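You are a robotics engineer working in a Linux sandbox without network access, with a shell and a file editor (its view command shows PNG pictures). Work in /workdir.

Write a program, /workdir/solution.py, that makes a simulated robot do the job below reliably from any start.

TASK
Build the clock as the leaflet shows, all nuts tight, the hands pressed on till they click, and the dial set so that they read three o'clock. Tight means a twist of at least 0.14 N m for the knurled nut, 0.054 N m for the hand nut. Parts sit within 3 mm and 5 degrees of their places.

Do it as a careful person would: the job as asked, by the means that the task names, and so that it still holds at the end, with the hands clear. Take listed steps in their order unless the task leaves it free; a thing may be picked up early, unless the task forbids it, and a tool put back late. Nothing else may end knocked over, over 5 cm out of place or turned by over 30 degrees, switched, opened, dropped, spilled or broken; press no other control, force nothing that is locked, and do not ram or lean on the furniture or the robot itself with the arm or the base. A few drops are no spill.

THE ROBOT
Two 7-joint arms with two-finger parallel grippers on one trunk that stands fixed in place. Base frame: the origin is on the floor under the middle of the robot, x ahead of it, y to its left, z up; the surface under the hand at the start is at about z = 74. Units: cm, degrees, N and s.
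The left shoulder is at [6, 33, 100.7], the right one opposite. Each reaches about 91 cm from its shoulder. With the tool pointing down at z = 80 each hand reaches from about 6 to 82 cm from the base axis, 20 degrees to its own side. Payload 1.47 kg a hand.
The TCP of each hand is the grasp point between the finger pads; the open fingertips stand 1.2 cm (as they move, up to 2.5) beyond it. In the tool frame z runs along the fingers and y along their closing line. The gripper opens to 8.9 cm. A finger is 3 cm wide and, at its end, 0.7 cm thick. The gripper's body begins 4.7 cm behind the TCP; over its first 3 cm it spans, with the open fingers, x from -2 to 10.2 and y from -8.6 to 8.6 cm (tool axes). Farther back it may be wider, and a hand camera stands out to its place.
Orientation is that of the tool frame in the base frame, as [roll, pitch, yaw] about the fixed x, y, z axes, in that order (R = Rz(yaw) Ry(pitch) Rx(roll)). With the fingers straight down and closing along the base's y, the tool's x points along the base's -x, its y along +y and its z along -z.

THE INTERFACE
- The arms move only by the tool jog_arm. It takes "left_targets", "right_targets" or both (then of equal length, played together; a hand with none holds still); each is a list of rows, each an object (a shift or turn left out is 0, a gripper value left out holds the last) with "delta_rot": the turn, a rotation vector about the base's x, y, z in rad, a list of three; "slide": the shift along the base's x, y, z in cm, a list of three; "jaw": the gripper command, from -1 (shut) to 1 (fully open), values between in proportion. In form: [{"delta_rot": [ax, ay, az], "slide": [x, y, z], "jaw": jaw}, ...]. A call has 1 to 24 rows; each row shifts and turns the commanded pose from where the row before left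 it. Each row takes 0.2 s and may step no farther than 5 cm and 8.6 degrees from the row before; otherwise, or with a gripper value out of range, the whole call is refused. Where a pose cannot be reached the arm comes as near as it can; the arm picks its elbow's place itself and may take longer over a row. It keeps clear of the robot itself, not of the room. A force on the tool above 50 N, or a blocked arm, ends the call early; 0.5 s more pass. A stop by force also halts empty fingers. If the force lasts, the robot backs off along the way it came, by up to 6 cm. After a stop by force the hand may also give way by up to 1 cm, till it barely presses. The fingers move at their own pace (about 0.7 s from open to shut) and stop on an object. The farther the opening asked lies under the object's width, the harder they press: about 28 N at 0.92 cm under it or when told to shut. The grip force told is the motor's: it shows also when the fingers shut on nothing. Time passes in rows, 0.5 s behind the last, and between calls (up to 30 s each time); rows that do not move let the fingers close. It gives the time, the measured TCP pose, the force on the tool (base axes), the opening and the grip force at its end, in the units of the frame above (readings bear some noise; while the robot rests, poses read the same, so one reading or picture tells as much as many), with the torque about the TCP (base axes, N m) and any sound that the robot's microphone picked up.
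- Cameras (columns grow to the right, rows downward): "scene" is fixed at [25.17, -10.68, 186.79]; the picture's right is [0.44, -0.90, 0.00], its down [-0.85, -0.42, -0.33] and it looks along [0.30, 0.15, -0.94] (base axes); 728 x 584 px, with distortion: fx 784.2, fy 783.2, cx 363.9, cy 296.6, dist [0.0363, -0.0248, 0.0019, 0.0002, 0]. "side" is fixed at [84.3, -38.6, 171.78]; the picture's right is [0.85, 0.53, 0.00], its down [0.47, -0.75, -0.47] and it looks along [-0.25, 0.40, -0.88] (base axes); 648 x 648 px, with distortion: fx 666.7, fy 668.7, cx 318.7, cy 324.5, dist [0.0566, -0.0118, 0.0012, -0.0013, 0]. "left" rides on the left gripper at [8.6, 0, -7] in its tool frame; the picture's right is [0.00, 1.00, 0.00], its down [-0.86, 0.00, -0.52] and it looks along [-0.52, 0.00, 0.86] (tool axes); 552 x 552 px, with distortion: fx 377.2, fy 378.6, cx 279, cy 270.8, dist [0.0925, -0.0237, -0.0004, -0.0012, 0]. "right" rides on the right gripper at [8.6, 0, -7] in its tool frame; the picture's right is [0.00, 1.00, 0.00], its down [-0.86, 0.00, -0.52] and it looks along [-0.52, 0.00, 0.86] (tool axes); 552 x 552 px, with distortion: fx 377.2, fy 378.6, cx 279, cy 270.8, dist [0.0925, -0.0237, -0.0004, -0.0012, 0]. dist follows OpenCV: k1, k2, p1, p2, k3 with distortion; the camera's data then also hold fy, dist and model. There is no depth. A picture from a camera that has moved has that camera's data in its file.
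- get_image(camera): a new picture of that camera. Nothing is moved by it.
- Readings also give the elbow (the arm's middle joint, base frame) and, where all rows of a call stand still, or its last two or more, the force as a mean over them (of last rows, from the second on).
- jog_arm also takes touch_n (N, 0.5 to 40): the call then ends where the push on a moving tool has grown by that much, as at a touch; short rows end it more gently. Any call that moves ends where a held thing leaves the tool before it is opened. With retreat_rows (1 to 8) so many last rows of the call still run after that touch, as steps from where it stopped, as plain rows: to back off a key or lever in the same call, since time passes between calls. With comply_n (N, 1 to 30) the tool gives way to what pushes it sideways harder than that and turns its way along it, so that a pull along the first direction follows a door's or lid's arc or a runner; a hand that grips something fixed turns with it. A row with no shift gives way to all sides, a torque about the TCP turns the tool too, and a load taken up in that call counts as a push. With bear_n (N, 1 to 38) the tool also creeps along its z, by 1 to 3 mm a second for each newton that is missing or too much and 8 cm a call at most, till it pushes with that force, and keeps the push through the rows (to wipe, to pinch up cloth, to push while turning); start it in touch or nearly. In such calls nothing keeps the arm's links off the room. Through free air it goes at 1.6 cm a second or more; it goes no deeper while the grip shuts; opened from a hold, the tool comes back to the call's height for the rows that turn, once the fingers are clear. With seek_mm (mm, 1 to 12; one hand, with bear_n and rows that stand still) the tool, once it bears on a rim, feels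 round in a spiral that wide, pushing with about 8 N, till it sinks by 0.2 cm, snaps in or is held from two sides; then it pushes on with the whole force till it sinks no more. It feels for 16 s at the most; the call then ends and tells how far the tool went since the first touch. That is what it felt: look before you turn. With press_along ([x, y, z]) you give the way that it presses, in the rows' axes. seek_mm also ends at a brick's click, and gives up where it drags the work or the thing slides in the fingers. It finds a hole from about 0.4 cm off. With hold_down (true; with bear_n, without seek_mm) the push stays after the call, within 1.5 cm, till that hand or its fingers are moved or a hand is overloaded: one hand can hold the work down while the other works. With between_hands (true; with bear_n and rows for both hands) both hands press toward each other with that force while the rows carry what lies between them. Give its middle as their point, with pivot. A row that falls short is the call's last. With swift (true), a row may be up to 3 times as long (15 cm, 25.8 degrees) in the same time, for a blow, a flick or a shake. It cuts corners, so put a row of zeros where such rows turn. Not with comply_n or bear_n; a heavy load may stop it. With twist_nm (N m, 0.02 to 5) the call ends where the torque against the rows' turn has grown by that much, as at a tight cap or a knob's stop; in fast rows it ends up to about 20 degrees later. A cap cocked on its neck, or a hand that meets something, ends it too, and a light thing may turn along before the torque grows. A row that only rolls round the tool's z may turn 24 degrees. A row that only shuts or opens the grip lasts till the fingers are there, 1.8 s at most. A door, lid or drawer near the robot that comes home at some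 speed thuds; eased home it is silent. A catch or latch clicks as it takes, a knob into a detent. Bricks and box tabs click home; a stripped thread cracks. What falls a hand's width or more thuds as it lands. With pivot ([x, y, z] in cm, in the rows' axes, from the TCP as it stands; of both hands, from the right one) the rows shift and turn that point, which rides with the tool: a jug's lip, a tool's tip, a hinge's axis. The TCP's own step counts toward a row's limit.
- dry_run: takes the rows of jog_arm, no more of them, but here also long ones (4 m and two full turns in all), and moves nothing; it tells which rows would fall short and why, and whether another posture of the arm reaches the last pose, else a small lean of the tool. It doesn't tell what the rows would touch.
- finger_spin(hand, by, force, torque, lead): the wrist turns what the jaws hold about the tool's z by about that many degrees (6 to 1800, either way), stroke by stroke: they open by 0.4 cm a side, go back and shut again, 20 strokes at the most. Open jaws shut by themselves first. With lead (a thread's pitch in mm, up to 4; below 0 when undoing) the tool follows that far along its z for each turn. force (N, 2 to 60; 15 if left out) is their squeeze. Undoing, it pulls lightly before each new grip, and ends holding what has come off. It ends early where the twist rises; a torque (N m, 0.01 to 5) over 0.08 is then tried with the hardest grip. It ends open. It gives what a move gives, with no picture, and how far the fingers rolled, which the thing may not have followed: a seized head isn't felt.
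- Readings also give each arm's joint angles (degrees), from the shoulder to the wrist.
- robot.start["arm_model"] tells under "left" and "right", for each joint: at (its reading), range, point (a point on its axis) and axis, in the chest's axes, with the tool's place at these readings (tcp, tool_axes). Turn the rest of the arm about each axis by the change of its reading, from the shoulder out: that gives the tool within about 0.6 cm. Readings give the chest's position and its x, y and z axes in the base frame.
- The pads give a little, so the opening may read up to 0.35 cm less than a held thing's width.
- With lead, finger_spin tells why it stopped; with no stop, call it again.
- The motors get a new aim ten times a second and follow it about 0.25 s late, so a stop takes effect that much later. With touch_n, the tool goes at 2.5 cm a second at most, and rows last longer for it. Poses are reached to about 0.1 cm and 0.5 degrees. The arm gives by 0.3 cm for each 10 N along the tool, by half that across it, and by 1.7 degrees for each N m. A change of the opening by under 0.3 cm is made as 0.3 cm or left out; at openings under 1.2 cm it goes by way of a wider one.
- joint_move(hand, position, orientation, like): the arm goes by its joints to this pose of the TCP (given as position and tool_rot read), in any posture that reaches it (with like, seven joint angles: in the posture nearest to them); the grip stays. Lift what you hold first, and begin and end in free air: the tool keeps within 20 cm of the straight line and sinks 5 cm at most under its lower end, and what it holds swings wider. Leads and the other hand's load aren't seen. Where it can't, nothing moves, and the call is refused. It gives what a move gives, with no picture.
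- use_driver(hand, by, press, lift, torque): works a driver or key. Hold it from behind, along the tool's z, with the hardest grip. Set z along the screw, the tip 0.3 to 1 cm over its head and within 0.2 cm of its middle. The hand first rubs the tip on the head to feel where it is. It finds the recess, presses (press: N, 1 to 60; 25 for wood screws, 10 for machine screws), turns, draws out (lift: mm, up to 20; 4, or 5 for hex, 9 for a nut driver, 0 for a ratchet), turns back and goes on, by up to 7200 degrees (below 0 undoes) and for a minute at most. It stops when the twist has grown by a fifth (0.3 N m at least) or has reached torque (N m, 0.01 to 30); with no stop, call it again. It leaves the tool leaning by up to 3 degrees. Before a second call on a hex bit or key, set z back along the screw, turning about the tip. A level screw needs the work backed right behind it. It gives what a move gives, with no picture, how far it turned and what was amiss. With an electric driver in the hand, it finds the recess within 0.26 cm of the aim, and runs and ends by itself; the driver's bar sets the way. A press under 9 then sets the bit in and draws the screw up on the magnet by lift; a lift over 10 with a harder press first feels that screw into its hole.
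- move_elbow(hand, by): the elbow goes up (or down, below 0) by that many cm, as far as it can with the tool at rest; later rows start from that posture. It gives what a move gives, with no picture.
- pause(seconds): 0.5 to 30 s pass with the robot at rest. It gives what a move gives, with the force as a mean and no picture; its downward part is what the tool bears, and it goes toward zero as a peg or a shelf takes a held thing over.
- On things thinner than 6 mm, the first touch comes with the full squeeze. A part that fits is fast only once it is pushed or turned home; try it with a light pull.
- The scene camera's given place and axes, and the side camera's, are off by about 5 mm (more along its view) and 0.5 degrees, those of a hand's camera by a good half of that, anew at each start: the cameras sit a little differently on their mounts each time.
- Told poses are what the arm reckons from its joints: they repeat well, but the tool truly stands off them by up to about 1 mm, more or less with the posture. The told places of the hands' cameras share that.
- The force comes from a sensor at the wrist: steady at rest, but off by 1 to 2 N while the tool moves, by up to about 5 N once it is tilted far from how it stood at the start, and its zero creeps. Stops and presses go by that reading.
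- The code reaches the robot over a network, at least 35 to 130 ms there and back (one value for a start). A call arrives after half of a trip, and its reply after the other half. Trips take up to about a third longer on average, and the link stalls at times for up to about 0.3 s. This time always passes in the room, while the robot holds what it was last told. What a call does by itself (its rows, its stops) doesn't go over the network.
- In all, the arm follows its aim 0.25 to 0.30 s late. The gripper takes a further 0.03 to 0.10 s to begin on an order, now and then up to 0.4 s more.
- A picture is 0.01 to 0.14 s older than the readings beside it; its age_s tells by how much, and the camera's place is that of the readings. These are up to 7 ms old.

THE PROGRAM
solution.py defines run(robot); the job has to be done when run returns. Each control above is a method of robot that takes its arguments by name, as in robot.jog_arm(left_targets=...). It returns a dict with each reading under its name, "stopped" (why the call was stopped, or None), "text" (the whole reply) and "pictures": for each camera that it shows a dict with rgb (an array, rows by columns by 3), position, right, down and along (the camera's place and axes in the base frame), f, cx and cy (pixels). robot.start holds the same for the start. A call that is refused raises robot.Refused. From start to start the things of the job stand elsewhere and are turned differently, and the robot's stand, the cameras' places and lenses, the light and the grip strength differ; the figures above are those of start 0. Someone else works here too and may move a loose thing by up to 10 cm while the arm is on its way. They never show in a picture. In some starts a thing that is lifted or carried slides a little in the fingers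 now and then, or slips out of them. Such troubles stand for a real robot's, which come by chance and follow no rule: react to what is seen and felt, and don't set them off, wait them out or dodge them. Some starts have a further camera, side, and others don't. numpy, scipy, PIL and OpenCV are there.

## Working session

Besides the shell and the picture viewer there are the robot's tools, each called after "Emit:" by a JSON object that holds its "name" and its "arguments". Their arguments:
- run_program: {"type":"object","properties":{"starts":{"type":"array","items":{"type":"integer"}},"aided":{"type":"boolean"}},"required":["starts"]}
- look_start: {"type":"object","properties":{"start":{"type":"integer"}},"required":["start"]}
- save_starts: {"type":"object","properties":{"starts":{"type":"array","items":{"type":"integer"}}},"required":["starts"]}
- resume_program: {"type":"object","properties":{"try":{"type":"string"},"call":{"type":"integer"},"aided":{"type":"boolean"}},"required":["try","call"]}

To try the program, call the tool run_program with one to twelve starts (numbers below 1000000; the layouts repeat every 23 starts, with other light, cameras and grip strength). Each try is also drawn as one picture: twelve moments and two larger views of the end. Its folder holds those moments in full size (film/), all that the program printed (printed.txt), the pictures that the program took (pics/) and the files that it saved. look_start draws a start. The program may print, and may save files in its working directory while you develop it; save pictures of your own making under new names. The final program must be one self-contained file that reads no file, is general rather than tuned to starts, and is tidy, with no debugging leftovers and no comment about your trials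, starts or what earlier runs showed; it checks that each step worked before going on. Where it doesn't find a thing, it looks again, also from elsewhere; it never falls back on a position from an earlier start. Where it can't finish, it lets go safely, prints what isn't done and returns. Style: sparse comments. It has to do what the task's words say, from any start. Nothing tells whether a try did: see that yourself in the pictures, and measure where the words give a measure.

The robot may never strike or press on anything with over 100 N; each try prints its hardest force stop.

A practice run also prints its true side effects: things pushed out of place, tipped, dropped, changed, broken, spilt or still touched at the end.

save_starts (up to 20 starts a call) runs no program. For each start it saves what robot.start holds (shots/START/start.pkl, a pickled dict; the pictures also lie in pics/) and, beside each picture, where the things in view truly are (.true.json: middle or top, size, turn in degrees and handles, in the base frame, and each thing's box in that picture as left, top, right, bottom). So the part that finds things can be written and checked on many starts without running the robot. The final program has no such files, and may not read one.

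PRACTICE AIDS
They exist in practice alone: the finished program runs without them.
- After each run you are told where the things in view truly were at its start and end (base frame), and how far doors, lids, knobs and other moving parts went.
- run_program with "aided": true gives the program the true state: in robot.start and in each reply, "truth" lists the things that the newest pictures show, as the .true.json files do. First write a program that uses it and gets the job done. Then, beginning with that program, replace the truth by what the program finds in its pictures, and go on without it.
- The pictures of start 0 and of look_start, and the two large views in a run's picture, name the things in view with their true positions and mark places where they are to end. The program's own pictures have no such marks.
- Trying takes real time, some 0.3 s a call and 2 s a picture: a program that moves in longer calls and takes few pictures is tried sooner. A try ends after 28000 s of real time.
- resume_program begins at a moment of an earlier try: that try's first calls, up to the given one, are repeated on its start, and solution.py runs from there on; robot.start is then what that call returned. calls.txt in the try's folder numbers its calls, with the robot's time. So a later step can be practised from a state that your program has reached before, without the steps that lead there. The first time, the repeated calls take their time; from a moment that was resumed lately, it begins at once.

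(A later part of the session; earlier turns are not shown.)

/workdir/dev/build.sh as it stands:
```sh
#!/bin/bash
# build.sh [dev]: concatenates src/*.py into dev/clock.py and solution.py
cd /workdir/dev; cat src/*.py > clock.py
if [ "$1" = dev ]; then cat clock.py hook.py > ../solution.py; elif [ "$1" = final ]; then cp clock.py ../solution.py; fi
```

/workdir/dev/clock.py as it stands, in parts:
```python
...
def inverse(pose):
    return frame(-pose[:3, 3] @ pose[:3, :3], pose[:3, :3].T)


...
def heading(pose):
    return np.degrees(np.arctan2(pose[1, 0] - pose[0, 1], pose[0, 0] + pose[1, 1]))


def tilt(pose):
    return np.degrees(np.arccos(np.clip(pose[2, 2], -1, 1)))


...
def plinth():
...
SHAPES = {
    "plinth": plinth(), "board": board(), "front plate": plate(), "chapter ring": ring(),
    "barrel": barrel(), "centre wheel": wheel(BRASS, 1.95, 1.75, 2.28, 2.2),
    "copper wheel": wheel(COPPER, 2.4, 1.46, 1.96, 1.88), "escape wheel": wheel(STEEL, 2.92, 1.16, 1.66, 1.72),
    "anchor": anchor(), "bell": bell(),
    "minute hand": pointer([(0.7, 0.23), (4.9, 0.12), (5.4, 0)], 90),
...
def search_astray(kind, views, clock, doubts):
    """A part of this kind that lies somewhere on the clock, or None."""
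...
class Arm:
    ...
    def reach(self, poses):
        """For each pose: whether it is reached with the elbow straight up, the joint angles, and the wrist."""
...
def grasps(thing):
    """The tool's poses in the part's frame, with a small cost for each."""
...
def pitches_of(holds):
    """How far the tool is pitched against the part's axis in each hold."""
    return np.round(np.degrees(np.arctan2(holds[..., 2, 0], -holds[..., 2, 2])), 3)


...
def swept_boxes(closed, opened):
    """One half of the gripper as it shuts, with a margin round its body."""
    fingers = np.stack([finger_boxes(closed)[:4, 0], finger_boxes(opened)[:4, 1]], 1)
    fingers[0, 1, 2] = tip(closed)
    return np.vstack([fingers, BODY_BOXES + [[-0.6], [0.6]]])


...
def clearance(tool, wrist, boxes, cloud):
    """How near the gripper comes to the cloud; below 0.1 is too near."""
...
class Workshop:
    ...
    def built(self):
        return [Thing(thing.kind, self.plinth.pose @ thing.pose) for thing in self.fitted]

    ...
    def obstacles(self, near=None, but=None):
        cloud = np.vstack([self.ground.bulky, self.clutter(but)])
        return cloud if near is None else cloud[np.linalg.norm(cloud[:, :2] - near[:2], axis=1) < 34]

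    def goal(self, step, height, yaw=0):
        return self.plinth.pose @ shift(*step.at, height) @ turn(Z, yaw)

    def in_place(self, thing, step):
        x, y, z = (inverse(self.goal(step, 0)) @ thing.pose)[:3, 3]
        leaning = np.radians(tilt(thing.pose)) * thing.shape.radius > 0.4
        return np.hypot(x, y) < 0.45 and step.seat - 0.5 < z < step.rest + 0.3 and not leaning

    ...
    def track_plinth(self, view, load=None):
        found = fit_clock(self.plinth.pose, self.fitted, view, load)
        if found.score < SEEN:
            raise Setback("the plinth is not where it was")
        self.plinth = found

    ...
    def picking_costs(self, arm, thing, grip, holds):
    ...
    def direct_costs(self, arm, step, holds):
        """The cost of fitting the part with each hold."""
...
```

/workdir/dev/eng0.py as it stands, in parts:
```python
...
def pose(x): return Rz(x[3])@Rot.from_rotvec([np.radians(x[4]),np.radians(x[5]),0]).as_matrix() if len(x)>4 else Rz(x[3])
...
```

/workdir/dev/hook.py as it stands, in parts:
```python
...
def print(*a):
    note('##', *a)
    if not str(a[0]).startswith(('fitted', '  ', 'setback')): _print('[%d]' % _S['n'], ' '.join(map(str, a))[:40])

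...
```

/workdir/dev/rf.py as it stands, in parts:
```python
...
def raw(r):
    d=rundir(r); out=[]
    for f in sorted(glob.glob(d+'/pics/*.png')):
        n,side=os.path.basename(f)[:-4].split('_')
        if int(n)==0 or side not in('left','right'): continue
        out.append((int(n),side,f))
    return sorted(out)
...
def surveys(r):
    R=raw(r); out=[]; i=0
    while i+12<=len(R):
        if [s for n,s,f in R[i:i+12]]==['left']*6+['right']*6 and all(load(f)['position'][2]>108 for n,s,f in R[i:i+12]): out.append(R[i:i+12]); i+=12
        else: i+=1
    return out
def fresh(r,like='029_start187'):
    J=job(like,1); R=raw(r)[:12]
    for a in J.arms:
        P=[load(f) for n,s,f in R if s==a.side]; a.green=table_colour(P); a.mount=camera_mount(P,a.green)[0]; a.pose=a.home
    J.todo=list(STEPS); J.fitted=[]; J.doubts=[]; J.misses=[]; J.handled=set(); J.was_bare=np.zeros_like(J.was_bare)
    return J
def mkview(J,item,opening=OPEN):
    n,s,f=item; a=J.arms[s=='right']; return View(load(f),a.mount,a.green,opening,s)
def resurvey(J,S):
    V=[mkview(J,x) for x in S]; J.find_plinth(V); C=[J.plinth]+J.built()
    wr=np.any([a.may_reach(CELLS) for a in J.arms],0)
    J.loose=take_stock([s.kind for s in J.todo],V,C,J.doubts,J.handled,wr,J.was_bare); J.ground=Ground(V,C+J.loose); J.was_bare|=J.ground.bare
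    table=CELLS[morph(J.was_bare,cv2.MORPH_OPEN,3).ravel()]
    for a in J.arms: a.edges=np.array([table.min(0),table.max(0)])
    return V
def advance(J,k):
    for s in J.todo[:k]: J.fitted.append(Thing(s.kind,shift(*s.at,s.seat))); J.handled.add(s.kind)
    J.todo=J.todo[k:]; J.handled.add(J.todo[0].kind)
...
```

```bash
cd /workdir/dev; sed -n 283,410p src/g_job.py
```

```text
            outline = apply(load.pose, load.shape.cloud[::len(load.shape.cloud) // 60 + 1])
            margins = room[cell_index(outline @ tools[:, :3, :3].transpose(0, 2, 1) + tools[:, None, :3, 3])].min(1)
            costs = np.repeat(awkward, 12) + np.maximum(0, (8 if trouble > 10 else 6) - margins) / 2
            costs -= 0.15 * np.sum(tools[:, :3, :3] * load.origin[:3, :3], axis=(1, 2))
            order = np.argsort(costs, kind="stable")
            order = order[(margins[order] > 1.5) & (np.repeat(distances, 12)[order] < 66)]
            for batch in np.array_split(order[:720], 6):
                beside = [shift(z=LIFT) @ tools[batch], tools[batch] @ shift(z=-LIFT)]
                total = costs[batch] + tool_costs(arm, self.other(arm), tools[batch], beside, boxes, cloud)
                yield from (tools[batch[i]] for i in np.argsort(total)[:4] if np.isfinite(total[i]))


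class Job(Workshop):
    """The moves that build the clock."""

    # -------- a part in the fingers

    def gauge(self, arm, view, leaning=False):
        """Measures how the part sits in the fingers."""
        load = arm.held
        pose = view.tool @ load.pose
        across = np.cross(view.tool[:3, 1], pose[:3, 2])
        across /= np.linalg.norm(across)
        axes = frame(apply(view.tool, (0, 0, tip(load.grip.width) - 0.5)),
                     np.c_[across, np.cross(pose[:3, 2], across), pose[:3, 2]])
        views = windows(load.shape, pose, [view])
        spin, sway = load.shape.period and 1.0, 4 if load.grip.high - load.grip.low < 0.8 else 1
        spread = (0.2, 0.1, 0.1, sway, 3, 2 * spin) if leaning else (0.12, 0.05, 0, 0, 0, 1.5 * spin)
        pose, load.score = fit(load.shape, pose, views, spread, grains_for(load.kind, pose, views, 1.0)[-3:], axes)
        load.pose = load.gauged = inverse(view.tool) @ pose
        load.view = view

    def recheck(self, arm):
        """Takes a picture, and allows for it if the part has slid or turned in the fingers."""
        load, view = arm.held, arm.look()
        shape, grip = load.shape, load.grip
        slide, likeness = slide_between(shape, load.gauged, load.view, view, max(0.6, grip.high - grip.low))
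        if likeness > 0.35:
            load.pose = inverse(view.tool) @ shift(z=-slide * (abs(slide) > 0.12)) @ view.tool @ load.gauged
        pose = view.tool @ load.pose
        views = windows(shape, pose, [view])
        grains = grains_for(load.kind, pose, views, 1.0)[-3:]
        spread = (0.15, 0.05, 0.15, 3, 5, shape.period and (3 if load.kind in LARGE else 8))
        turned, score = fit(shape, pose, views, spread, grains, view.tool @ shift(z=tip(grip.width) - 0.5))
        if score > max(0.45, agreement(shape, pose[None], views, grains[-1])[0] + 0.22):
            load.pose = load.gauged = inverse(view.tool) @ turned
            load.view = view
        return view

    def pick(self, step):
        """Takes up a loose part for this step and returns the arm that holds it."""
        things = [thing for thing in self.loose if thing.kind == step.kind]
        if not things:
            self.doubts = [doubt for doubt in self.doubts if doubt.kind != step.kind]
            raise Setback(f"no {step.kind} is to be seen")
        for _ in range(4):
            plans = [plan for thing in things if (plan := self.plan_pick(thing, step))]
            if not plans:
                self.doubts += things
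                raise Setback(f"the {step.kind} cannot be grasped where it lies")
            plan = min(plans, key=lambda plan: plan.cost - 8 * plan.thing.credit())
            self.other(plan.arm).park()
            plan.arm.travel(plan.arm.standing_back(plan.tool), opening=OPEN)
            views = self.close_views(plan.arm, plan.thing)
            if self.track(plan.thing, views, True):
                plan.arm.go(plan.tool @ shift(z=-POISED), opening=plan.grip.opening)
                if self.track(plan.thing, views + [plan.arm.look()], False) and plan.arm.reach([plan.tool])[0][0]:
                    self.grasp(plan)
                    return plan.arm
            things = [plan.thing]
        raise Setback(f"the {step.kind} does not lie still")

    def close_on(self, arm, tool, grip):
        """Goes in along the tool and shuts the fingers; tells whether something of the right width is between them."""
        arm.go(tool @ shift(z=-3.5))
        arm.glide(tool, step=0.7, touch_n=7)
        return apart(arm.pose, tool) < 0.45 and abs(arm.grip(0) - grip.width) < 0.4

    def grasp(self, plan):
        arm, thing, lean = plan.arm, plan.thing, tilt(plan.thing.pose)
        # A flat ring on the bare table is caught only by fingertips that brush the table.
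        flat = thing.kind == "chapter ring" and thing.pose[2, 3] < TABLE + 0.2
        if not self.close_on(arm, shift(z=-0.17 * flat) @ plan.tool, plan.grip):
            self.misses.append(plan.tool)
            raise Setback(f"the fingers missed the {thing.kind}")
        self.loose.remove(thing)
        self.handled.add(thing.kind)
        arm.held = plan.load()
        arm.held.pose = shift(z=(inverse(arm.pose) @ plan.tool)[2, 3]) @ arm.held.pose
        if lean < 25:
            self.gauge(arm, arm.look(), lean > 1)
        else:
            arm.held.gauged, arm.held.view = arm.held.pose, arm.look()
        # On the clock, other parts may overhang the fingers.
        way = Z / 8 - plan.tool[:3, 2] if thing.astray and plan.tool[2, 2] > -0.95 else Z
        if not arm.lift(LIFT if way is Z else POISED + 1, 1.0, way):
            arm.glide(plan.tool, step=0.5, touch_n=15)
            self.let_go(arm, plan.grip.opening)
            self.doubts.append(thing)
            raise Setback(f"the {thing.kind} is caught on something")

    def carry(self, arm, *goals):
        """Takes the held part to the first of the goals that has a low way, else over the top to the first of all."""
        clutter = self.clutter()
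        for goal in goals:
            if (path := low_path(arm, self.other(arm), goal, clutter, self.ground)) is not None:
                if not arm.follow(path):
                    break
                arm.go(goal, step=2.0)
                return goal
        arm.travel(goals[0])
        return goals[0]

    def set_down(self, arm, step):
        """Puts the held part on a free spot of the table, or else back where it lay; tells whether it stands."""
        load = arm.held
        for _ in range(3):
            rests = list(islice(self.rests(arm, step, load), 8)) or [load.origin]
            alike = [rest for rest in rests if abs(rest[2, 2] - rests[0][2, 2]) < 0.01]
            tool = shift(z=-LIFT) @ self.carry(arm, *(shift(z=LIFT) @ rest for rest in alike))
            arm.glide(shift(z=1.2) @ tool, step=0.8, touch_n=5)
            arm.glide(shift(z=-0.15) @ tool, step=0.2, touch_n=3.5)
            if arm.pose[2, 3] < tool[2, 3] + 1.1:
                break
            self.ground.bare[as_map(np.linalg.norm(CELLS - tool[:2, 3], axis=1) < 5)] = False
        self.let_go(arm, load.grip.opening)
        pose = tool @ load.pose
        self.loose.append(Thing(load.kind, shift(*pose[:2, 3], TABLE) @ turn(Z, heading(pose)), 0.5))
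```

```bash
cd /workdir/dev; cat src/d_find.py
```

```text
# ---------------------------------------------------------------- finding things

BOARD_TOP, REST_TOP = TABLE + 1.0, TABLE + 1.4
LARGE = ("plinth", "board", "front plate", "chapter ring")
HUBS = ("barrel", "centre wheel", "copper wheel", "escape wheel", "anchor")
HANDS = ("hour hand", "minute hand")
NUTS = ("knurled nut", "hand nut")
POINTERS = ("anchor", *HANDS)
SEEN, SURE = 0.22, 0.5
CELL_XS, CELL_YS = np.arange(26.0, 100), np.arange(-76.0, 77)
CELLS = grid(CELL_XS, CELL_YS)


@dataclass(eq=False)
class Thing:
    kind: str
    pose: np.ndarray
    score: float = 1.0
    astray: bool = False    # lying on the clock or leaning on something, at whatever height

    @property
    def shape(self):
        return SHAPES[self.kind]

    @property
    def middle(self):
        return apply(self.pose, self.shape.middle)

    @property
    def puzzling(self):
        """Whether it takes views from two sides to tell how the thing lies."""
        return self.kind in POINTERS or tilt(self.pose) > 25 or self.score < SURE or self.astray

    def credit(self):
        """The score, less for an attitude in which things seldom lie."""
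        return self.score - np.interp(tilt(self.pose), (20, 90, 150), (0, 0.02, 0.08 if self.kind in HUBS + NUTS else 0.03))

    def cloud(self):
        return apply(self.pose, self.shape.cloud)

    def pieces(self):
        """The cloud in convex pieces."""
        if self.kind == "plinth":
            return [self.cloud()[self.shape.cloud[:, 2] < 2.5]]
        if self.kind != "chapter ring":
            return [self.cloud()]
        bearings = np.degrees(np.arctan2(self.shape.cloud[:, 1], self.shape.cloud[:, 0]))
        return [self.cloud()[np.abs(wrap(bearings - middle)) < 18] for middle in range(0, 360, 30)]

    def resembles(self, other):
        return (self.kind == other.kind and np.linalg.norm(self.middle - other.middle) < 1.5
                and abs(tilt(self.pose) - tilt(other.pose)) < 30)

    def covers(self, cells, margin=0.0):
        """Which table cells lie under the thing's outline."""
        hull = ConvexHull(self.cloud()[:, :2]).equations
        return (cells @ hull[:, :2].T + hull[:, 2]).max(1) < margin


def cell_index(points):
    cells = np.round(points[..., :2] - CELLS[0]).astype(int)
    return tuple(np.moveaxis(np.clip(cells, 0, (len(CELL_XS) - 1, len(CELL_YS) - 1)), -1, 0))


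def as_map(values):
    return values.reshape(len(CELL_XS), len(CELL_YS))


def morph(mask, operation, size):
    return cv2.morphologyEx(mask.astype(np.uint8), operation, np.ones(np.broadcast_to(size, 2))) > 0


def height_map(cloud):
    heights = np.full((len(CELL_XS), len(CELL_YS)), TABLE, np.float32)
    np.maximum.at(heights, cell_index(cloud), cloud[:, 2])
    return heights


def at_rest(shape, pose):
    """The pose tipped about the shape's middle till it can lie like that on a flat top; None if that is far."""
    lean = tilt(pose)
    rest = min([0] + [tilt(attitude) for attitude in shape.attitudes], key=lambda rest: abs(rest - lean))
    if abs(rest - lean) > (10 if rest else 20):
        return None
    hinge = np.cross(Z, pose[:3, 2])
    middle = frame(apply(pose, shape.middle))
    return middle @ turn(hinge / (np.linalg.norm(hinge) + 1e-12), rest - lean) @ inverse(middle) @ pose


def laid(shape, attitude, yaws):
    """Poses at these yaws with the shape's middle over the origin and its lowest point at height 0."""
    x, y, _ = apply(attitude, shape.middle)
    rest = shift(-x, -y, -apply(attitude, shape.cloud)[:, 2].min()) @ attitude
    return np.array([turn(Z, yaw) @ rest for yaw in yaws])


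def material_share(views, points, colour, grain):
    total, count = np.zeros(len(points)), np.zeros(len(points))
    for view in views:
        shares, seen = view.shares_at(points, view.level_for(points.mean(0), grain))
        total += shares[:, colour] * seen
        count += seen
    return total / np.maximum(count, 1)


def best_yaw(shape, pose, views, yaws, grain):
    poses = np.array([pose @ turn(Z, yaw) for yaw in yaws])
    return poses[agreement(shape, poses, views, grain).argmax()]


def dial_yaw(pose, views):
    """Turns the ring's pose till the holes match and its y axis points at the red twelve."""
    shape = SHAPES["chapter ring"]
    pose = best_yaw(shape, pose, windows(shape, pose, views), np.arange(0, 180, 1.0), 0.12)
    numeral = np.pad(grid(span(-0.5, 0.5, 0.1), span(4.1, 4.9, 0.1)), ((0, 0), (0, 1)), constant_values=0.3)

    def redness(candidate):
        colours = np.log(np.vstack([view.colours_at(apply(candidate, numeral)) for view in views]) + 8.0)
        return np.mean(colours[:, 0] - colours[:, 1]) if len(colours) else -np.inf

    return max((pose, pose @ turn(Z, 180)), key=redness)


def windows(shape, pose, views, margin=1.0):
    """The thing's surroundings in the pictures of the one hand that sees it best: two hands disagree a little."""
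    radius = np.linalg.norm(shape.cloud - shape.middle, axis=1).max() + margin
    parts = [part for view in views if (part := view.window(apply(pose, shape.middle), radius))]
    sides = [[part for part in parts if part.side == side] for side in ("left", "right")]
    return max(sides, key=lambda side: sum(np.count_nonzero(part.clear) for part in side))


def grains_for(kind, pose, views, slack):
    scale = max(view.scale_at(pose[:3, 3]) for view in views)
    finest = max(0.1 if kind in HUBS[:4] else 0.05, 0.75 / scale)
    coarsest = max(2 * finest, SHAPES[kind].grain * min(1.0, 1.5 * slack))
    return [grain for grain in (0.7, 0.4, 0.2, 0.1, 0.05) if finest <= grain <= coarsest]


def tops_under(kind, point, large):
    """The heights on which a thing at this place may be resting."""
    tops = [TABLE, REST_TOP] if kind in LARGE[2:] else [TABLE]
    for thing in large:
        if thing.kind == "board" and kind not in LARGE[:2]:
            margin = max(1.0, SHAPES[kind].radius)
            if thing.covers(point[None, :2], -margin)[0]:
                return [BOARD_TOP]
            if thing.covers(point[None, :2], 0.7)[0]:
                tops.append(BOARD_TOP)
    return tops


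def settle(kind, pose, views, tops, slack=1.0):
    """The best fit near a rough pose, resting on one of the tops (None: at any height); lying flat if that fits."""
    shape = SHAPES[kind]
    views = windows(shape, pose, views)
    if not views:
        return Thing(kind, pose, 0.0)
    grains, reach = grains_for(kind, pose, views, slack), 1.5 * shape.grain * slack
    spin = np.degrees(reach / shape.radius) if shape.period else 0
    leaning, level, benefit = [], [], 0.07 if kind in ("bell", *HANDS) else 0.02 + 0.04 / shape.radius
    for top in tops:
        rise = 2 * reach if top is None else 0
        if kind not in LARGE[:2]:
            axes = frame(apply(pose, shape.middle), pose[:3, :3])
            along = reach * np.hypot(pose[0, :3], pose[1, :3]).round(1) + rise * np.abs(pose[2, :3])
            spread = (*along, 9 * slack, 9 * slack, spin if tilt(pose) < 30 or not spin else 15 * slack)
            leaning.append(Thing(kind, *fit(shape, pose, views, spread, grains, axes, top, 0.002), top is None))
        if (rest := at_rest(shape, pose if tilt(pose) < 20 else leaning[-1].pose)) is not None:
            spread = (reach, reach, rise, 0, 0, spin if tilt(pose) < 20 else 4)
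            level.append(Thing(kind, *fit(shape, rest, views, spread, grains, top=top), top is None))
    return max(level + leaning, key=lambda thing: thing.score + benefit * (thing in level))


def flipped(kind, pose, view):
    """The pose end for end and as low as before, with a wheel's disc or a hand's boss seen where it was."""
    shape = SHAPES[kind]
    height = 2.8 if kind == "anchor" else shape.middle[2] + 0.15 * ((kind in NUTS) - (kind in HUBS))
    other = pose @ shift(z=height) @ turn(Y, 180) @ shift(z=-height)
    sight = apply(pose, height * Z) - view.pose[:3, 3]
    rise = apply(pose, shape.hull)[:, 2].min() - apply(other, shape.hull)[:, 2].min()
    return frame(sight * rise / sight[2]) @ other


def collar_shows(nut, views):
    """Whether a nut that lies flat is upside down: its proper top is plain."""
    rings = Shape(STEEL, (0, 0, 0), 1.0)
    for inside in (0, 0.08):
        rings.rim(COLLARS[nut.kind] - inside, nut.shape.middle[2] - 0.05, STEEL, 2.0, shading=1)
    return agreement(rings, frame(nut.middle)[None], windows(nut.shape, nut.pose, views), 0.05)[0] > 0.085


def likeliest(things, views):
    """The best of several fits at one spot; a fit that leaves some of its colour uncovered counts for less."""
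    if len(things) == 1:
        return things[0]
    views = windows(things[0].shape, things[0].pose, views, 1.5)

    def uncovered(thing):
        outside, total = 0.0, 1.0
        for view in views:
            covered = np.zeros_like(view.clear)
            covered[tuple(view.indices(thing.cloud(), 0)[::-1])] = 1
            covered = cv2.dilate(covered, np.ones([int(0.6 * view.scale_at(thing.middle)) | 1] * 2))
            colour = (view.maps(0)[2][..., thing.shape.colour] > 128) & (view.clear > 0)
            outside, total = outside + np.count_nonzero(colour > covered), total + np.count_nonzero(colour)
        return outside / total

    return max(things, key=lambda thing: thing.credit() - 0.45 * uncovered(thing))


def identify(kind, pose, views, tops):
    """Fits a rough pose, trying the turns that a rough search may have confused."""
    shape = SHAPES[kind]
    if kind == "plinth":
        pose = settle(kind, settle(kind, pose, views, tops).pose, views, tops, 0.2).pose
        ends = [fit(posts(), pose @ turn(Z, yaw), windows(shape, pose, views), (0.1, 0.1, 0.1, 0, 0, 0.4), (0.2, 0.1))
                for yaw in (0, 180)]
        return settle(kind, max(ends, key=lambda end: end[1])[0], views, tops, 0.2)
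    if kind == "chapter ring":
        return settle(kind, dial_yaw(settle(kind, pose, views, tops).pose, views), views, tops, 0.3)
    views = windows(shape, pose, views, 2.0)
    poses = [pose] if kind in LARGE or not views else [pose, flipped(kind, pose, views[-1])]
    if shape.period and kind not in LARGE:
        sectors = np.split(np.arange(0, 360, 3), 4 if 30 < tilt(pose) < 165 else 1)
        poses = [best_yaw(shape, p, views, yaws, shape.grain) for p in poses for yaws in sectors]
    return likeliest([settle(kind, p, views, tops) for p in poses], views)


def leanings(kind):
    """The attitudes in which a part may lean on something."""
    if kind in LARGE:
        return [turn(Y, lean) for lean in (20, 40, 60) if kind == "chapter ring"]
    return [turn(Y, lean) @ turn(Z, roll) for lean in range(22, 170, 23) for roll in range(0, SHAPES[kind].period or 1, 45)]


def search(kind, views, large, cells=CELLS, toppled=(), keep=3, heights=None):
    """The likeliest poses of a kind of thing over these cells, best first: upright, or in the toppled attitudes.

    It rests beside or on the large things, or else at about the given heights.
    """
    shape = SHAPES[kind]
    if toppled:
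        attitudes = np.vstack([laid(shape, a, range(0, 360, 18)) for a in toppled])
    else:
        step = 360 if kind == "chapter ring" else 130 * shape.grain / shape.radius if kind in LARGE else 15
        attitudes = laid(shape, np.eye(4), np.arange(0, shape.period or 1, step))
    lift = np.mean(attitudes[:, 2, :3] @ shape.middle + attitudes[:, 2, 3])
    radius = {"chapter ring": 4.7, "plinth": 5, "board": 6, "front plate": 1.8}.get(kind)
    probes = np.vstack([spokes(6) * (radius or 0.7), spokes(6, 0.5) * (radius or 0.8 * shape.radius)])
    feet = footholds(kind, large, cells) if heights is None else np.c_[cells, heights]
    if len(feet):
        share = material_share(views, (feet[:, None] + probes + lift * Z).reshape(-1, 3), shape.colour, 0.5)
        feet = feet[share.reshape(-1, 2, 6).mean(2).max(1) > (0.5 if kind in LARGE and not toppled else 0.08)]
    if not len(feet):
        return []
    count = round(0.65 / shape.grain)
    within = (np.arange(count) + 0.5) / count - 0.5
    feet = (feet[:, None] + np.c_[grid(within, within), np.zeros(count ** 2)]).reshape(-1, 3)
    scores = np.zeros((len(feet), len(attitudes)))
    for part in np.array_split(np.arange(len(feet)), scores.size // 20000 + 1):
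        poses = np.repeat(attitudes[None], len(part), 0)
        poses[:, :, :3, 3] += feet[part, None]
        scores[part] = agreement(shape, poses.reshape(-1, 4, 4), views, shape.grain, True).reshape(len(part), -1)
    found, peaks = [], scores.max(1)
    while len(found) < keep and peaks.max() > max(0.1, 0.4 * scores.max()):
        near = (np.linalg.norm(feet - feet[peaks.argmax()], axis=1) < 1.3 + 0.2 * shape.radius) & (peaks > 0)
        peaks[near], local, fits = 0, scores[near], []
        tops = tops_under(kind, feet[near][local.max(1).argmax()], large) if heights is None else [None]
        for _ in range(4 if toppled else 1):
            foot, attitude = np.unravel_index(local.argmax(), local.shape)
            fits.append(identify(kind, frame(feet[near][foot]) @ attitudes[attitude], views, tops))
            local[:, attitudes[:, :3, 2] @ attitudes[attitude, :3, 2] > 0.9] = 0
        found.append(likeliest(fits, views))
    return sorted(found, key=Thing.credit, reverse=True)


def footholds(kind, large, cells):
    """Where a kind of thing may rest: on the table or the board, but not under another large thing."""
    for thing in large:
        if thing.kind not in ("board", kind):
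            cells = cells[~thing.covers(cells, -0.7)]
    heights = np.full(len(cells), TABLE + 0.7 if kind in LARGE[2:] else TABLE)
    for thing in large:
        if thing.kind == "board" != kind:
            heights[thing.covers(cells)] = BOARD_TOP
    return np.c_[cells, heights]


def assign(kinds, candidates):
    """One candidate for each kind, no two at one spot, with the best sum of scores."""
    spots = []
    for thing in sorted(candidates, key=Thing.credit, reverse=True):
        near = [spot for spot in spots if np.linalg.norm((spot[0].middle - thing.middle)[:2])
                < (1.4 if max(tilt(thing.pose), tilt(spot[0].pose)) < 30 else 2.4)]
        if near:
            near[0].append(thing)
        else:
            spots.append([thing])
    best = [[next((t for t in spot if t.kind == kind), None) for spot in spots] for kind in kinds]
    gains = np.array([[max(0, t.credit() - SEEN) ** 2 if t else 0 for t in row] for row in best])
    pairs = zip(*linear_sum_assignment(gains.reshape(len(kinds), len(spots)), maximize=True))
    return [best[row][column] for row, column in pairs if gains[row, column] > 0]


def hemmed_in(thing, views, large):
    """How much a small part's surroundings speak against it: a box's edge can look like a blade, a card's like a hub."""
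    around = thing.middle[:2] + grid(*[np.arange(-7, 7, 0.4)] * 2)
    gaps = cKDTree(thing.cloud()[:, :2]).query(around)[0]
    halo = at_height(around[(gaps > 0.6) & (gaps < 1.4)], thing.middle[2])
    if thing.shape.colour == BLUE:
        return max(0.0, 0.75 - sum(material_share(views, halo, colour, 0.2).mean() for colour in (GREEN, WOOD)))
    explained = np.any([other.covers(halo[:, :2], 0.5) for other in large], 0)
    return max(0.0, 0.6 * np.mean(material_share(views, halo, thing.shape.colour, 0.2) * ~explained) - 0.06)


def take_stock(kinds, views, clock, doubts, handled, within_reach, was_bare):
    """The board and those of the listed parts that the pictures show beside the clock.

    doubts are things that did not stand a closer look; the same kind at the same place counts for less.
    Kinds that were handled may also have fallen onto the plate or the ring.
    """
    def finds(kind, *where, **how):
        things = search(kind, views, large, *where, **how)
        for thing in things:
            thing.score -= 0.12 * sum(thing.resembles(doubt) for doubt in doubts)
            if kind not in LARGE:
                # Print and the table's edge can look like a part; what lies where it was bare before is one.
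                thing.score -= 0.6 * np.mean(~level[cell_index(thing.cloud())])
                thing.score += 0.15 if new.query(thing.middle[:2])[0] < 1.5 else -hemmed_in(thing, views, large)
        return sorted(things, key=Thing.credit, reverse=True)

    large = clock[:1]
    for kind in LARGE[1:]:
        if kind == "board" or kind in kinds:
            large += [thing for thing in finds(kind, keep=2)[:1] if thing.score > 0.3]
    ground = Ground(views, large + clock[1:])
    flat = was_bare | ground.bare | as_map(np.any([thing.covers(CELLS) for thing in large], 0))
    level = ~morph(~flat, cv2.MORPH_OPEN, 9) & ~morph(~flat, cv2.MORPH_OPEN, (25, 1))
    new = cKDTree(ground.low[morph(was_bare, cv2.MORPH_ERODE, 3)[cell_index(ground.low)], :2])
    cells = CELLS[within_reach & level.ravel()]
    views = [view.without(piece for thing in clock for piece in thing.pieces()) for view in views]
    small = [kind for kind in kinds if kind not in LARGE]
    candidates = [thing for kind in dict.fromkeys(small) for thing in finds(kind, cells, keep=3 + small.count(kind))]
    sure = [thing for thing in assign(small, candidates)
            if thing.score > (0.55 if thing.kind in HANDS else 0.42) and tilt(thing.pose) < 25]
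    # The others are looked for in all attitudes, with the sure ones blanked out, and zone by zone lest edges outshine them.
    for thing in sure:
        small.remove(thing.kind)
        cells = cells[cKDTree(thing.cloud()[:, :2]).query(cells)[0] > 0.7]
    views = [view.without(thing.cloud() for thing in sure) for view in views]
    fresh, inland = new.query(cells)[0] < 1.5, morph(level, cv2.MORPH_ERODE, 7)[cell_index(cells)]
    candidates = []
    flats = [(CELLS[thing.covers(CELLS)], thing.middle[2]) for thing in large if thing.kind in LARGE[2:]]
    for kind in dict.fromkeys(small):
        for toppled in ((), SHAPES[kind].attitudes):
            for zone, keep in ((fresh, 3), (inland & ~fresh, min(6, 1 + 2 * len(small))), (~inland & ~fresh, 2)):
                candidates += finds(kind, cells[zone], toppled, keep)
            for over, top in flats if kind in handled else []:
                finds_there = [thing for z in (TABLE, top) for thing in finds(kind, over, toppled, 1, np.full(len(over), z))]
                candidates += [thing for thing in finds_there if thing.score > 0.42]
    return large[1:] + sure + assign(small, candidates)


def search_nearby(thing, views):
    """A clear fit of a part that leans on something near where it was thought to lie, in a list that may be empty."""
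    if len(views) < 2 or not leanings(thing.kind):
        return []
    cells = CELLS[np.linalg.norm(CELLS - thing.middle[:2], axis=1) < 2.3]
    heights = np.full(len(cells), thing.cloud()[:, 2].min() + 0.2)
    found = search(thing.kind, views, [], cells, leanings(thing.kind), 1, heights)
    return [replace(thing, score=thing.score - 0.04) for thing in found if thing.score > 0.4]


def search_astray(kind, views, clock, doubts):
    """A part of this kind that lies somewhere on the clock, or None."""
    cells = CELLS[clock[0].covers(CELLS, 1.0)]
    tops = cv2.morphologyEx(height_map(np.vstack([thing.cloud() for thing in clock])), cv2.MORPH_OPEN, np.ones((3, 3)))
    if kind in LARGE:
        ways = [((), cv2.dilate(tops, np.ones((9, 9))))]
        ways += [(leanings(kind), np.full_like(tops, TABLE + foot)) for foot in (0, 2.45) if leanings(kind)]
    else:
        ways = [((), tops), (SHAPES[kind].attitudes, tops)]
    wheels = [cKDTree(thing.cloud()) for thing in clock if thing.kind in HUBS]
    found = [thing for toppled, heights in ways
             for thing in search(kind, views, [], cells, toppled, 2 if kind in LARGE else 5, heights[cell_index(cells)])
             if not any(thing.resembles(other) for other in clock + doubts)
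             and all(np.mean(wheel.query(thing.cloud())[0] < 0.25) < 0.33 for wheel in wheels)]
    best = max(found, key=Thing.credit, default=None)
    return best if best and best.credit() > 0.24 else None


def fit_clock(pose, fitted, view, load=None):
    """The plinth's pose near a known one, from those edges of it and of the parts on it that are in sight."""
    shape = Shape(BRASS, SHAPES["plinth"].middle, SHAPES["plinth"].radius)
    if load:
        view = view.without(apply(view.tool, piece) for piece in load.pieces())
    uncovered = view
    for thing in fitted[::-1] + [Thing("plinth", np.eye(4))]:
        if thing.kind in LARGE + ("knurled nut",):
            edges = thing.shape.edges.copy()
            edges[:, :12] = (edges[:, :12].reshape(-1, 3) @ thing.pose[:3, :3].T).reshape(-1, 12)
            edges[:, :3] += thing.pose[:3, 3]
            edges[:, 13] *= 1 if thing.kind in LARGE else 0.3
            u, v = view.indices(apply(pose, edges[:, :3]), 0)
            shape.edges = np.vstack([shape.edges, edges[uncovered.clear[v, u] > 0]])
        uncovered = uncovered.without(apply(pose, piece) for piece in thing.pieces())
    start = shift(z=TABLE - pose[2, 3]) @ pose
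    if not len(shape.edges):
        return Thing("plinth", start, 0.0)
    return Thing("plinth", *fit(shape, start, [view], (0.2, 0.2, 0.06, 0, 0, 1.0), (0.2, 0.1, 0.05), trust=0.006))


class Ground:
    """Which table cells are bare, and what stands on it that no known thing explains."""

    def __init__(self, views, things):
        cells = grid(*(np.arange(axis[0], axis[-1] + 1, 0.5) for axis in (CELL_XS, CELL_YS)))
        floor = np.c_[cells, np.full(len(cells), TABLE + 0.3)]
        known = np.vstack([thing.cloud() for thing in things] + [np.zeros((0, 3))])
        sighted, bare, strange, blue = np.zeros((4, len(cells)), bool)
        for view in views:
            shares, seen = view.shares_at(floor, 1)
            explained = np.zeros(view.rgb.shape[:2], np.uint8)
            explained[tuple(view.indices(known, 0)[::-1])] = 1
            explained = cv2.dilate(explained, np.ones((11, 11), np.uint8))
            sighted |= seen
            bare |= seen & (shares[:, GREEN] > 0.5)
            strange |= seen & (explained[tuple(view.indices(floor, 0)[::-1])] == 0)
            blue |= seen & (shares[:, BLUE] > 0.5)
        sighted, bare, strange, blue = (mask.reshape(2 * len(CELL_XS), -1) for mask in (sighted, bare, strange, blue))
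        taken = morph(strange & ~bare, cv2.MORPH_OPEN, 2)
        # Blue patches are taken to be a box that goes on out of sight, other bulky ones a leaning card.
        box = morph(taken & blue, cv2.MORPH_OPEN, 6)
        for _ in range(12):
            box = morph(box, cv2.MORPH_DILATE, 3) & ~bare & (taken | ~sighted)
        taken |= box
        bulky = morph(taken, cv2.MORPH_OPEN, 15) | box
        run = np.zeros(bare.shape)
        for row in range(1, len(run)):
            run[row] = (run[row - 1] + 0.5) * bulky[row]
        heights = np.where(box, 11, np.clip(1.8 * run, REST_TOP - TABLE, 27))
        tops = np.c_[CELLS, TABLE + heights[::2, ::2].ravel()][bulky[::2, ::2].ravel()]
        posts = tops[(tops[:, :2] % 2 == 0).all(1)]
        sides = [posts[posts[:, 2] > z] * (X + Y) + z * Z for z in TABLE + np.arange(2, 26, 3)]
        self.bare = bare[::2, ::2]
        self.low, self.bulky = at_height(cells[(taken & ~bulky).ravel()], REST_TOP), np.vstack([tops, *sides])
```

```bash
cd /workdir/dev; cat rf.py; cat w24.py; echo ------; cat w25.py; echo ------; cat w26.py
```

```text
# views of final (hook-less) runs: pictures from pics/
from rv import *
def raw(r):
    d=rundir(r); out=[]
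    for f in sorted(glob.glob(d+'/pics/*.png')):
        n,side=os.path.basename(f)[:-4].split('_')
        if int(n)==0 or side not in('left','right'): continue
        out.append((int(n),side,f))
    return sorted(out)
def load(f):
    p=json.load(open(f[:-3]+'json')); p['rgb']=cv2.imread(f)[...,::-1].copy(); return p
def surveys(r):
    R=raw(r); out=[]; i=0
    while i+12<=len(R):
        if [s for n,s,f in R[i:i+12]]==['left']*6+['right']*6 and all(load(f)['position'][2]>108 for n,s,f in R[i:i+12]): out.append(R[i:i+12]); i+=12
        else: i+=1
    return out
def fresh(r,like='029_start187'):
    J=job(like,1); R=raw(r)[:12]
    for a in J.arms:
        P=[load(f) for n,s,f in R if s==a.side]; a.green=table_colour(P); a.mount=camera_mount(P,a.green)[0]; a.pose=a.home
    J.todo=list(STEPS); J.fitted=[]; J.doubts=[]; J.misses=[]; J.handled=set(); J.was_bare=np.zeros_like(J.was_bare)
    return J
def mkview(J,item,opening=OPEN):
    n,s,f=item; a=J.arms[s=='right']; return View(load(f),a.mount,a.green,opening,s)
def resurvey(J,S):
    V=[mkview(J,x) for x in S]; J.find_plinth(V); C=[J.plinth]+J.built()
    wr=np.any([a.may_reach(CELLS) for a in J.arms],0)
    J.loose=take_stock([s.kind for s in J.todo],V,C,J.doubts,J.handled,wr,J.was_bare); J.ground=Ground(V,C+J.loose); J.was_bare|=J.ground.bare
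    table=CELLS[morph(J.was_bare,cv2.MORPH_OPEN,3).ravel()]
    for a in J.arms: a.edges=np.array([table.min(0),table.max(0)])
    return V
def advance(J,k):
    for s in J.todo[:k]: J.fitted.append(Thing(s.kind,shift(*s.at,s.seat))); J.handled.add(s.kind)
    J.todo=J.todo[k:]; J.handled.add(J.todo[0].kind)
def tell(J): print('  '+'; '.join('%s s%.2f %s t%.0f'%(t.kind[:7],t.score,t.middle.round(1),tilt(t.pose)) for t in J.loose))
from rf import *
r='030_start211'; R=raw(r); S=surveys(r); J=fresh(r); resurvey(J,S[0]); advance(J,10); D={x[0]:x for x in R}
st=J.todo[0]; sh=SHAPES[st.kind]; ims=[]
for n in (520,523,525,569,571):
    v=mkview(J,D[n]); J.track_plinth(v); g=J.goal(st,8.0)
    p,s=fit(sh,g,windows(sh,g,[v]),(.3,.3,.4,3,3,3),(.4,.2,.1,.05)); q=inverse(g)@p
    print(n,'%.2f'%s,q[:3,3],'yaw %.1f tilt %.1f'%(heading(q),tilt(q)),'pl %.2f'%J.plinth.score)
for n,w in((464,2.59),(467,2.59),(471,2.59),(484,2.59),(488,4.5),(523,OPEN)):
    v=mkview(J,D[n],w); g=J.goal(st,8.0); print(n,v.tool[:3,3],'lean %.0f'%(180-tilt(v.tool)))
    if n>=471:
        p,s=fit(sh,g,windows(sh,g,[v]),(.3,.3,.4,3,3,3),(.4,.2,.1,.05)); q=inverse(g)@p; print('   %.2f'%s,q[:3,3],'yaw %.1f tilt %.1f'%(heading(q),tilt(q)))
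    if n in(471,488,523): ims.append(overlay(v,sh,g,460))
show(ims,3); print([x[0] for x in R if x[0]>573 and x[0] not in {y[0] for s in S for y in s}][:22])
------
from rf import *
r='030_start211'; R=raw(r); S=surveys(r); J=fresh(r); resurvey(J,S[0]); advance(J,10); D={x[0]:x for x in R}; k='chapter ring'; sh=SHAPES[k]
def curve_(pose,V,g=.12):
    ys=np.arange(-90,90,1.); s=agreement(sh,np.array([pose@turn(Z,y) for y in ys]),windows(sh,pose,V),g); pk=[i for i in np.argsort(-s) if s[i]>=s[max(0,i-3):i+4].max()][:4]
    return [(int(ys[i]),round(s[i],3)) for i in pk],round(np.median(s),3)
for i in (2,3):
    V=resurvey(J,S[i]); t=[t for t in J.loose if t.kind==k][0]; print(i,'%.2f'%t.score,t.middle,'yaw %.1f t%.1f'%(heading(t.pose),tilt(t.pose)),curve_(t.pose,V))
ims=[]
for n,w in((453,OPEN),(455,4.09),(459,2.59)):
    V=[mkview(J,D[n],w)]; f=settle(k,t.pose,V,tops_under(k,t.middle,J.large()),.6); g=identify(k,f.pose,V,tops_under(k,t.middle,J.large()))
    print(n,'%.2f yaw %.1f t%.1f'%(f.score,heading(f.pose),tilt(f.pose)),f.middle,'| %.2f yaw %.1f t%.1f'%(g.score,heading(g.pose),tilt(g.pose)),g.middle,curve_(f.pose,V)); ims.append(overlay(V[0],sh,f.pose,400))
show(ims)
------
from rf import *
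r='030_start211'; R=raw(r); S=surveys(r); J=fresh(r); resurvey(J,S[0]); advance(J,10); D={x[0]:x for x in R}; k='chapter ring'; sh=SHAPES[k]; st=J.todo[0]
resurvey(J,S[4]); tell(J); V=[mkview(J,D[n]) for n in (520,523,525)]
for v in V: J.track_plinth(v)
f=search_astray(k,V,[J.plinth]+J.built(),[]); q=inverse(J.goal(st,8.0))@f.pose; print('%.2f'%f.score,q[:3,3],heading(q),tilt(q),J.in_place(f,st))
J.loose.append(f); p=J.plan_pick(f,st); print(p.cost,p.arm.side,p.direct,p.load().pitch,p.tool[:3,3])
ims=[]
for n in (529,531,533,577,579,581,617,619,621,626):
    v=mkview(J,D[n]); print(n,v.side,v.tool[:3,3],'lean %.0f'%(180-tilt(v.tool)))
    if n in (533,581,621): ims.append(overlay(v,sh,f.pose,400,r=200))
show(ims)
```

```bash
cd /workdir/dev; ./build.sh; grep -n "def finger_boxes" -A22 src/*.py | cut -d- -f3- | head -50; cat > w27.py <<'E'
from rf import *
r='030_start211'; R=raw(r); S=surveys(r); J=fresh(r); resurvey(J,S[0]); advance(J,10); D={x[0]:x for x in R}; k='chapter ring'; sh=SHAPES[k]; st=J.todo[0]
resurvey(J,S[4]); V=[mkview(J,D[n]) for n in (520,523,525)]
for v in V: J.track_plinth(v)
f=search_astray(k,V,[J.plinth]+J.built(),[]); q=inverse(J.goal(st,8.0))@f.pose; print('%.2f'%f.score,q[:3,3],heading(q),tilt(q),J.in_place(f,st), J.plinth.pose[:3,3], heading(J.plinth.pose))
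J.loose.append(f)
grip,holds,costs=grasps(f); P=pitches_of(holds)
for arm in J.arms:
    c=J.picking_costs(arm,f,grip,holds)
    print(arm.side,{p:(int(np.isfinite(c[P==p]).sum()),round(c[P==p].min(),1)) for p in sorted(set(P))})
    tools=f.pose@holds[P==0]; reached,ang,wr=arm.reach(tools); print(' reached',reached.sum(),len(reached))
    cloud=J.obstacles(f.middle,but=f); B=swept_boxes(grip.width,grip.opening)
    print(' gaps',np.round([clearance(t,w,B,cloud) for t,w in zip(tools,wr)],2)[:48])
    B=swept_boxes(grip.width,grip.width+.9)
    print(' gaps',np.round([clearance(t,w,B,cloud) for t,w in zip(tools,wr)],2)[:48])
    d=J.direct_costs(arm,st,holds); print(' direct',{p:(int(np.isfinite(d[P==p]).sum()),round(d[P==p].min(),1)) for p in sorted(set(P))})
E
OMP_NUM_THREADS=1 python w27.py
```

```text
src/b_shapes.py:297:def finger_boxes(opening):
    """Corners (low, high) in the tool frame."""
    end, face = tip(opening), opening / 2
    one = np.array([[(-1.58, face, end - 3.9), (1.58, face + 0.71, end)],
                    [(-0.9, face + 0.7, end - 3.9), (0.9, face + 1.35, end - 0.9)],
                    [(-1.9, face + 0.3, end - 5.2), (1.9, face + 2.4, end - 3.2)],
                    [(-1.9, face + 0.2, -4.7), (1.9, max(5.2, face + 4.1), end - 4.6)]])
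    other = one.copy()
    other[:, :, 1] = -one[:, ::-1, 1]
    return np.vstack([one, other])


BODY_BOXES = np.array([[(-2.2, -5.5, -7.7), (2.2, 5.5, -4.7)],
                       [(2.0, -2.3, -10.5), (10.6, 2.3, -4.7)],
                       [(-5.2, -5.5, -14.0), (4.5, 5.5, -7.7)],
                       [(-5.5, -5.5, -27.0), (5.5, 5.5, -14.0)]])
PALM_BOX = np.array([[(-2.2, -5.5, -6.0), (2.4, 5.5, -4.1)]])


def corners_of(boxes):
    picks = np.array([[i >> 2, i >> 1 & 1, i & 1] for i in range(8)])
    return boxes[:, picks, np.arange(3)]

0.83 [-0.06 -0.03  0.53] -9.885550173068026 1.2074182697257333e-06 False [63.43 -2.19 73.94] -94.79988467859837
left {np.float64(-50.0): (14, np.float64(2.1)), np.float64(-40.0): (21, np.float64(2.1)), np.float64(-30.0): (24, np.float64(2.5)), np.float64(-20.0): (24, np.float64(3.0)), np.float64(-10.0): (27, np.float64(3.3)), np.float64(0.0): (0, np.float64(inf)), np.float64(10.0): (29, np.float64(3.3)), np.float64(20.0): (26, np.float64(3.0)), np.float64(30.0): (25, np.float64(2.6)), np.float64(40.0): (22, np.float64(2.2)), np.float64(50.0): (22, np.float64(2.3)), np.float64(60.0): (21, np.float64(2.8)), np.float64(70.0): (0, np.float64(inf))}
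 reached 135 144
 gaps [0. 0. 0. 0. 0. 0. 0. 0. 0. 0. 0. 0. 0. 0. 0. 0. 0. 0. 0. 0. 0. 0. 0. 0. 0. 0. 0. 0. 0. 0. 0. 0. 0. 0. 0. 0. 0. 0. 0. 0. 0. 0. 0. 0. 0. 0. 0. 0.]
 gaps [0.2  0.1  0.16 0.13 0.14 0.17 0.13 0.16 0.14 0.17 0.11 0.18 0.   0.   0.   0.   0.08 0.06 0.11 0.2  0.09 0.2  0.08 0.22 0.1  0.2  0.13 0.16 0.17 0.14 0.16 0.13 0.17
 0.14 0.18 0.11 0.   0.   0.   0.   0.06 0.08 0.2  0.11 0.2  0.09 0.22 0.08]
 direct {np.float64(-50.0): (0, np.float64(inf)), np.float64(-40.0): (0, np.float64(inf)), np.float64(-30.0): (0, np.float64(inf)), np.float64(-20.0): (0, np.float64(inf)), np.float64(-10.0): (0, np.float64(inf)), np.float64(0.0): (0, np.float64(inf)), np.float64(10.0): (0, np.float64(inf)), np.float64(20.0): (0, np.float64(inf)), np.float64(30.0): (0, np.float64(inf)), np.float64(40.0): (0, np.float64(inf)), np.float64(50.0): (0, np.float64(inf)), np.float64(60.0): (0, np.float64(inf)), np.float64(70.0): (0, np.float64(inf))}
right {np.float64(-50.0): (18, np.float64(2.1)), np.float64(-40.0): (24, np.float64(2.1)), np.float64(-30.0): (26, np.float64(2.5)), np.float64(-20.0): (25, np.float64(3.0)), np.float64(-10.0): (38, np.float64(3.3)), np.float64(0.0): (0, np.float64(inf)), np.float64(10.0): (37, np.float64(3.3)), np.float64(20.0): (27, np.float64(3.1)), np.float64(30.0): (27, np.float64(2.6)), np.float64(40.0): (24, np.float64(2.3)), np.float64(50.0): (24, np.float64(2.4)), np.float64(60.0): (22, np.float64(2.8)), np.float64(70.0): (0, np.float64(inf))}
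 reached 135 144
 gaps [0. 0. 0. 0. 0. 0. 0. 0. 0. 0. 0. 0. 0. 0. 0. 0. 0. 0. 0. 0. 0. 0. 0. 0. 0. 0. 0. 0. 0. 0. 0. 0. 0. 0. 0. 0. 0. 0. 0. 0. 0. 0. 0. 0. 0. 0. 0. 0.]
 gaps [0.2  0.1  0.16 0.13 0.14 0.17 0.13 0.16 0.14 0.17 0.11 0.18 0.   0.   0.   0.   0.08 0.06 0.11 0.2  0.09 0.2  0.08 0.22 0.1  0.2  0.13 0.16 0.17 0.14 0.16 0.13 0.17
 0.14 0.18 0.11 0.   0.   0.   0.   0.06 0.08 0.2  0.11 0.2  0.09 0.22 0.08]
 direct {np.float64(-50.0): (0, np.float64(inf)), np.float64(-40.0): (0, np.float64(inf)), np.float64(-30.0): (0, np.float64(inf)), np.float64(-20.0): (0, np.float64(inf)), np.float64(-10.0): (0, np.float64(inf)), np.float64(0.0): (0, np.float64(inf)), np.float64(10.0): (0, np.float64(inf)), np.float64(20.0): (0, np.float64(inf)), np.float64(30.0): (0, np.float64(inf)), np.float64(40.0): (0, np.float64(inf)), np.float64(50.0): (0, np.float64(inf)), np.float64(60.0): (0, np.float64(inf)), np.float64(70.0): (0, np.float64(inf))}
```

```bash
cd /workdir; d=$(ls -d runs/030_start211); ls $d; cat $d/printed.txt; sed -n '526,545p;574,592p;614,632p' $d/calls.txt | cut -c1-220
```

```text
calls.txt
film
film.png
pics
printed.txt
solution.py
fitted the barrel
fitted the centre wheel
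fitted the copper wheel
fitted the escape wheel
fitted the anchor
fitted the front plate
fitted the knurled nut
setback: the knurled nut is not where it was seen
fitted the knurled nut
fitted the bell
fitted the knurled nut
setback: the chapter ring slipped out of the fingers
setback: the chapter ring cannot be grasped where it lies
setback: the chapter ring is not in its place
setback: the fingers missed the chapter ring
setback: the fingers missed the chapter ring
fitted the chapter ring
fitted the hour hand
fitted the minute hand
fitted the hand nut
the clock is built
526 1268.5 s jog_arm
527 1268.6 s get_image
528 1272.6 s jog_arm
529 1272.7 s get_image
530 1274.4 s jog_arm
531 1274.5 s get_image
532 1275.7 s jog_arm
533 1278.0 s jog_arm
534 1280.2 s jog_arm
535 1281.2 s jog_arm
536 1283.0 s jog_arm
537 1285.2 s jog_arm
538 1288.7 s joint_move
539 1289.5 s jog_arm
540 1289.6 s get_image
541 1291.9 s joint_move
542 1292.0 s get_image
543 1294.4 s joint_move
544 1294.5 s get_image
545 1296.1 s joint_move
574 1345.2 s jog_arm
575 1345.3 s get_image
576 1349.3 s jog_arm
577 1349.4 s get_image
578 1350.9 s jog_arm
579 1351.0 s get_image
580 1352.2 s jog_arm
581 1354.6 s jog_arm
582 1355.6 s jog_arm
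583 1355.7 s get_image
584 1357.8 s jog_arm
585 1358.8 s jog_arm
586 1361.5 s jog_arm
587 1362.5 s jog_arm
588 1362.5 s get_image
589 1364.3 s jog_arm
590 1366.4 s jog_arm
591 1366.5 s get_image
592 1368.2 s jog_arm
614 1409.0 s jog_arm
615 1410.0 s jog_arm
616 1411.6 s jog_arm
617 1414.4 s jog_arm
618 1415.4 s jog_arm
619 1417.2 s jog_arm
620 1420.3 s jog_arm
621 1423.3 s joint_move
622 1425.7 s jog_arm
623 1429.7 s jog_arm
624 1429.8 s get_image
625 1433.8 s jog_arm
626 1433.9 s get_image
627 1435.8 s jog_arm
628 1435.9 s get_image
629 1437.0 s jog_arm
630 1439.4 s jog_arm
631 1440.4 s jog_arm
632 1440.5 s get_image
```

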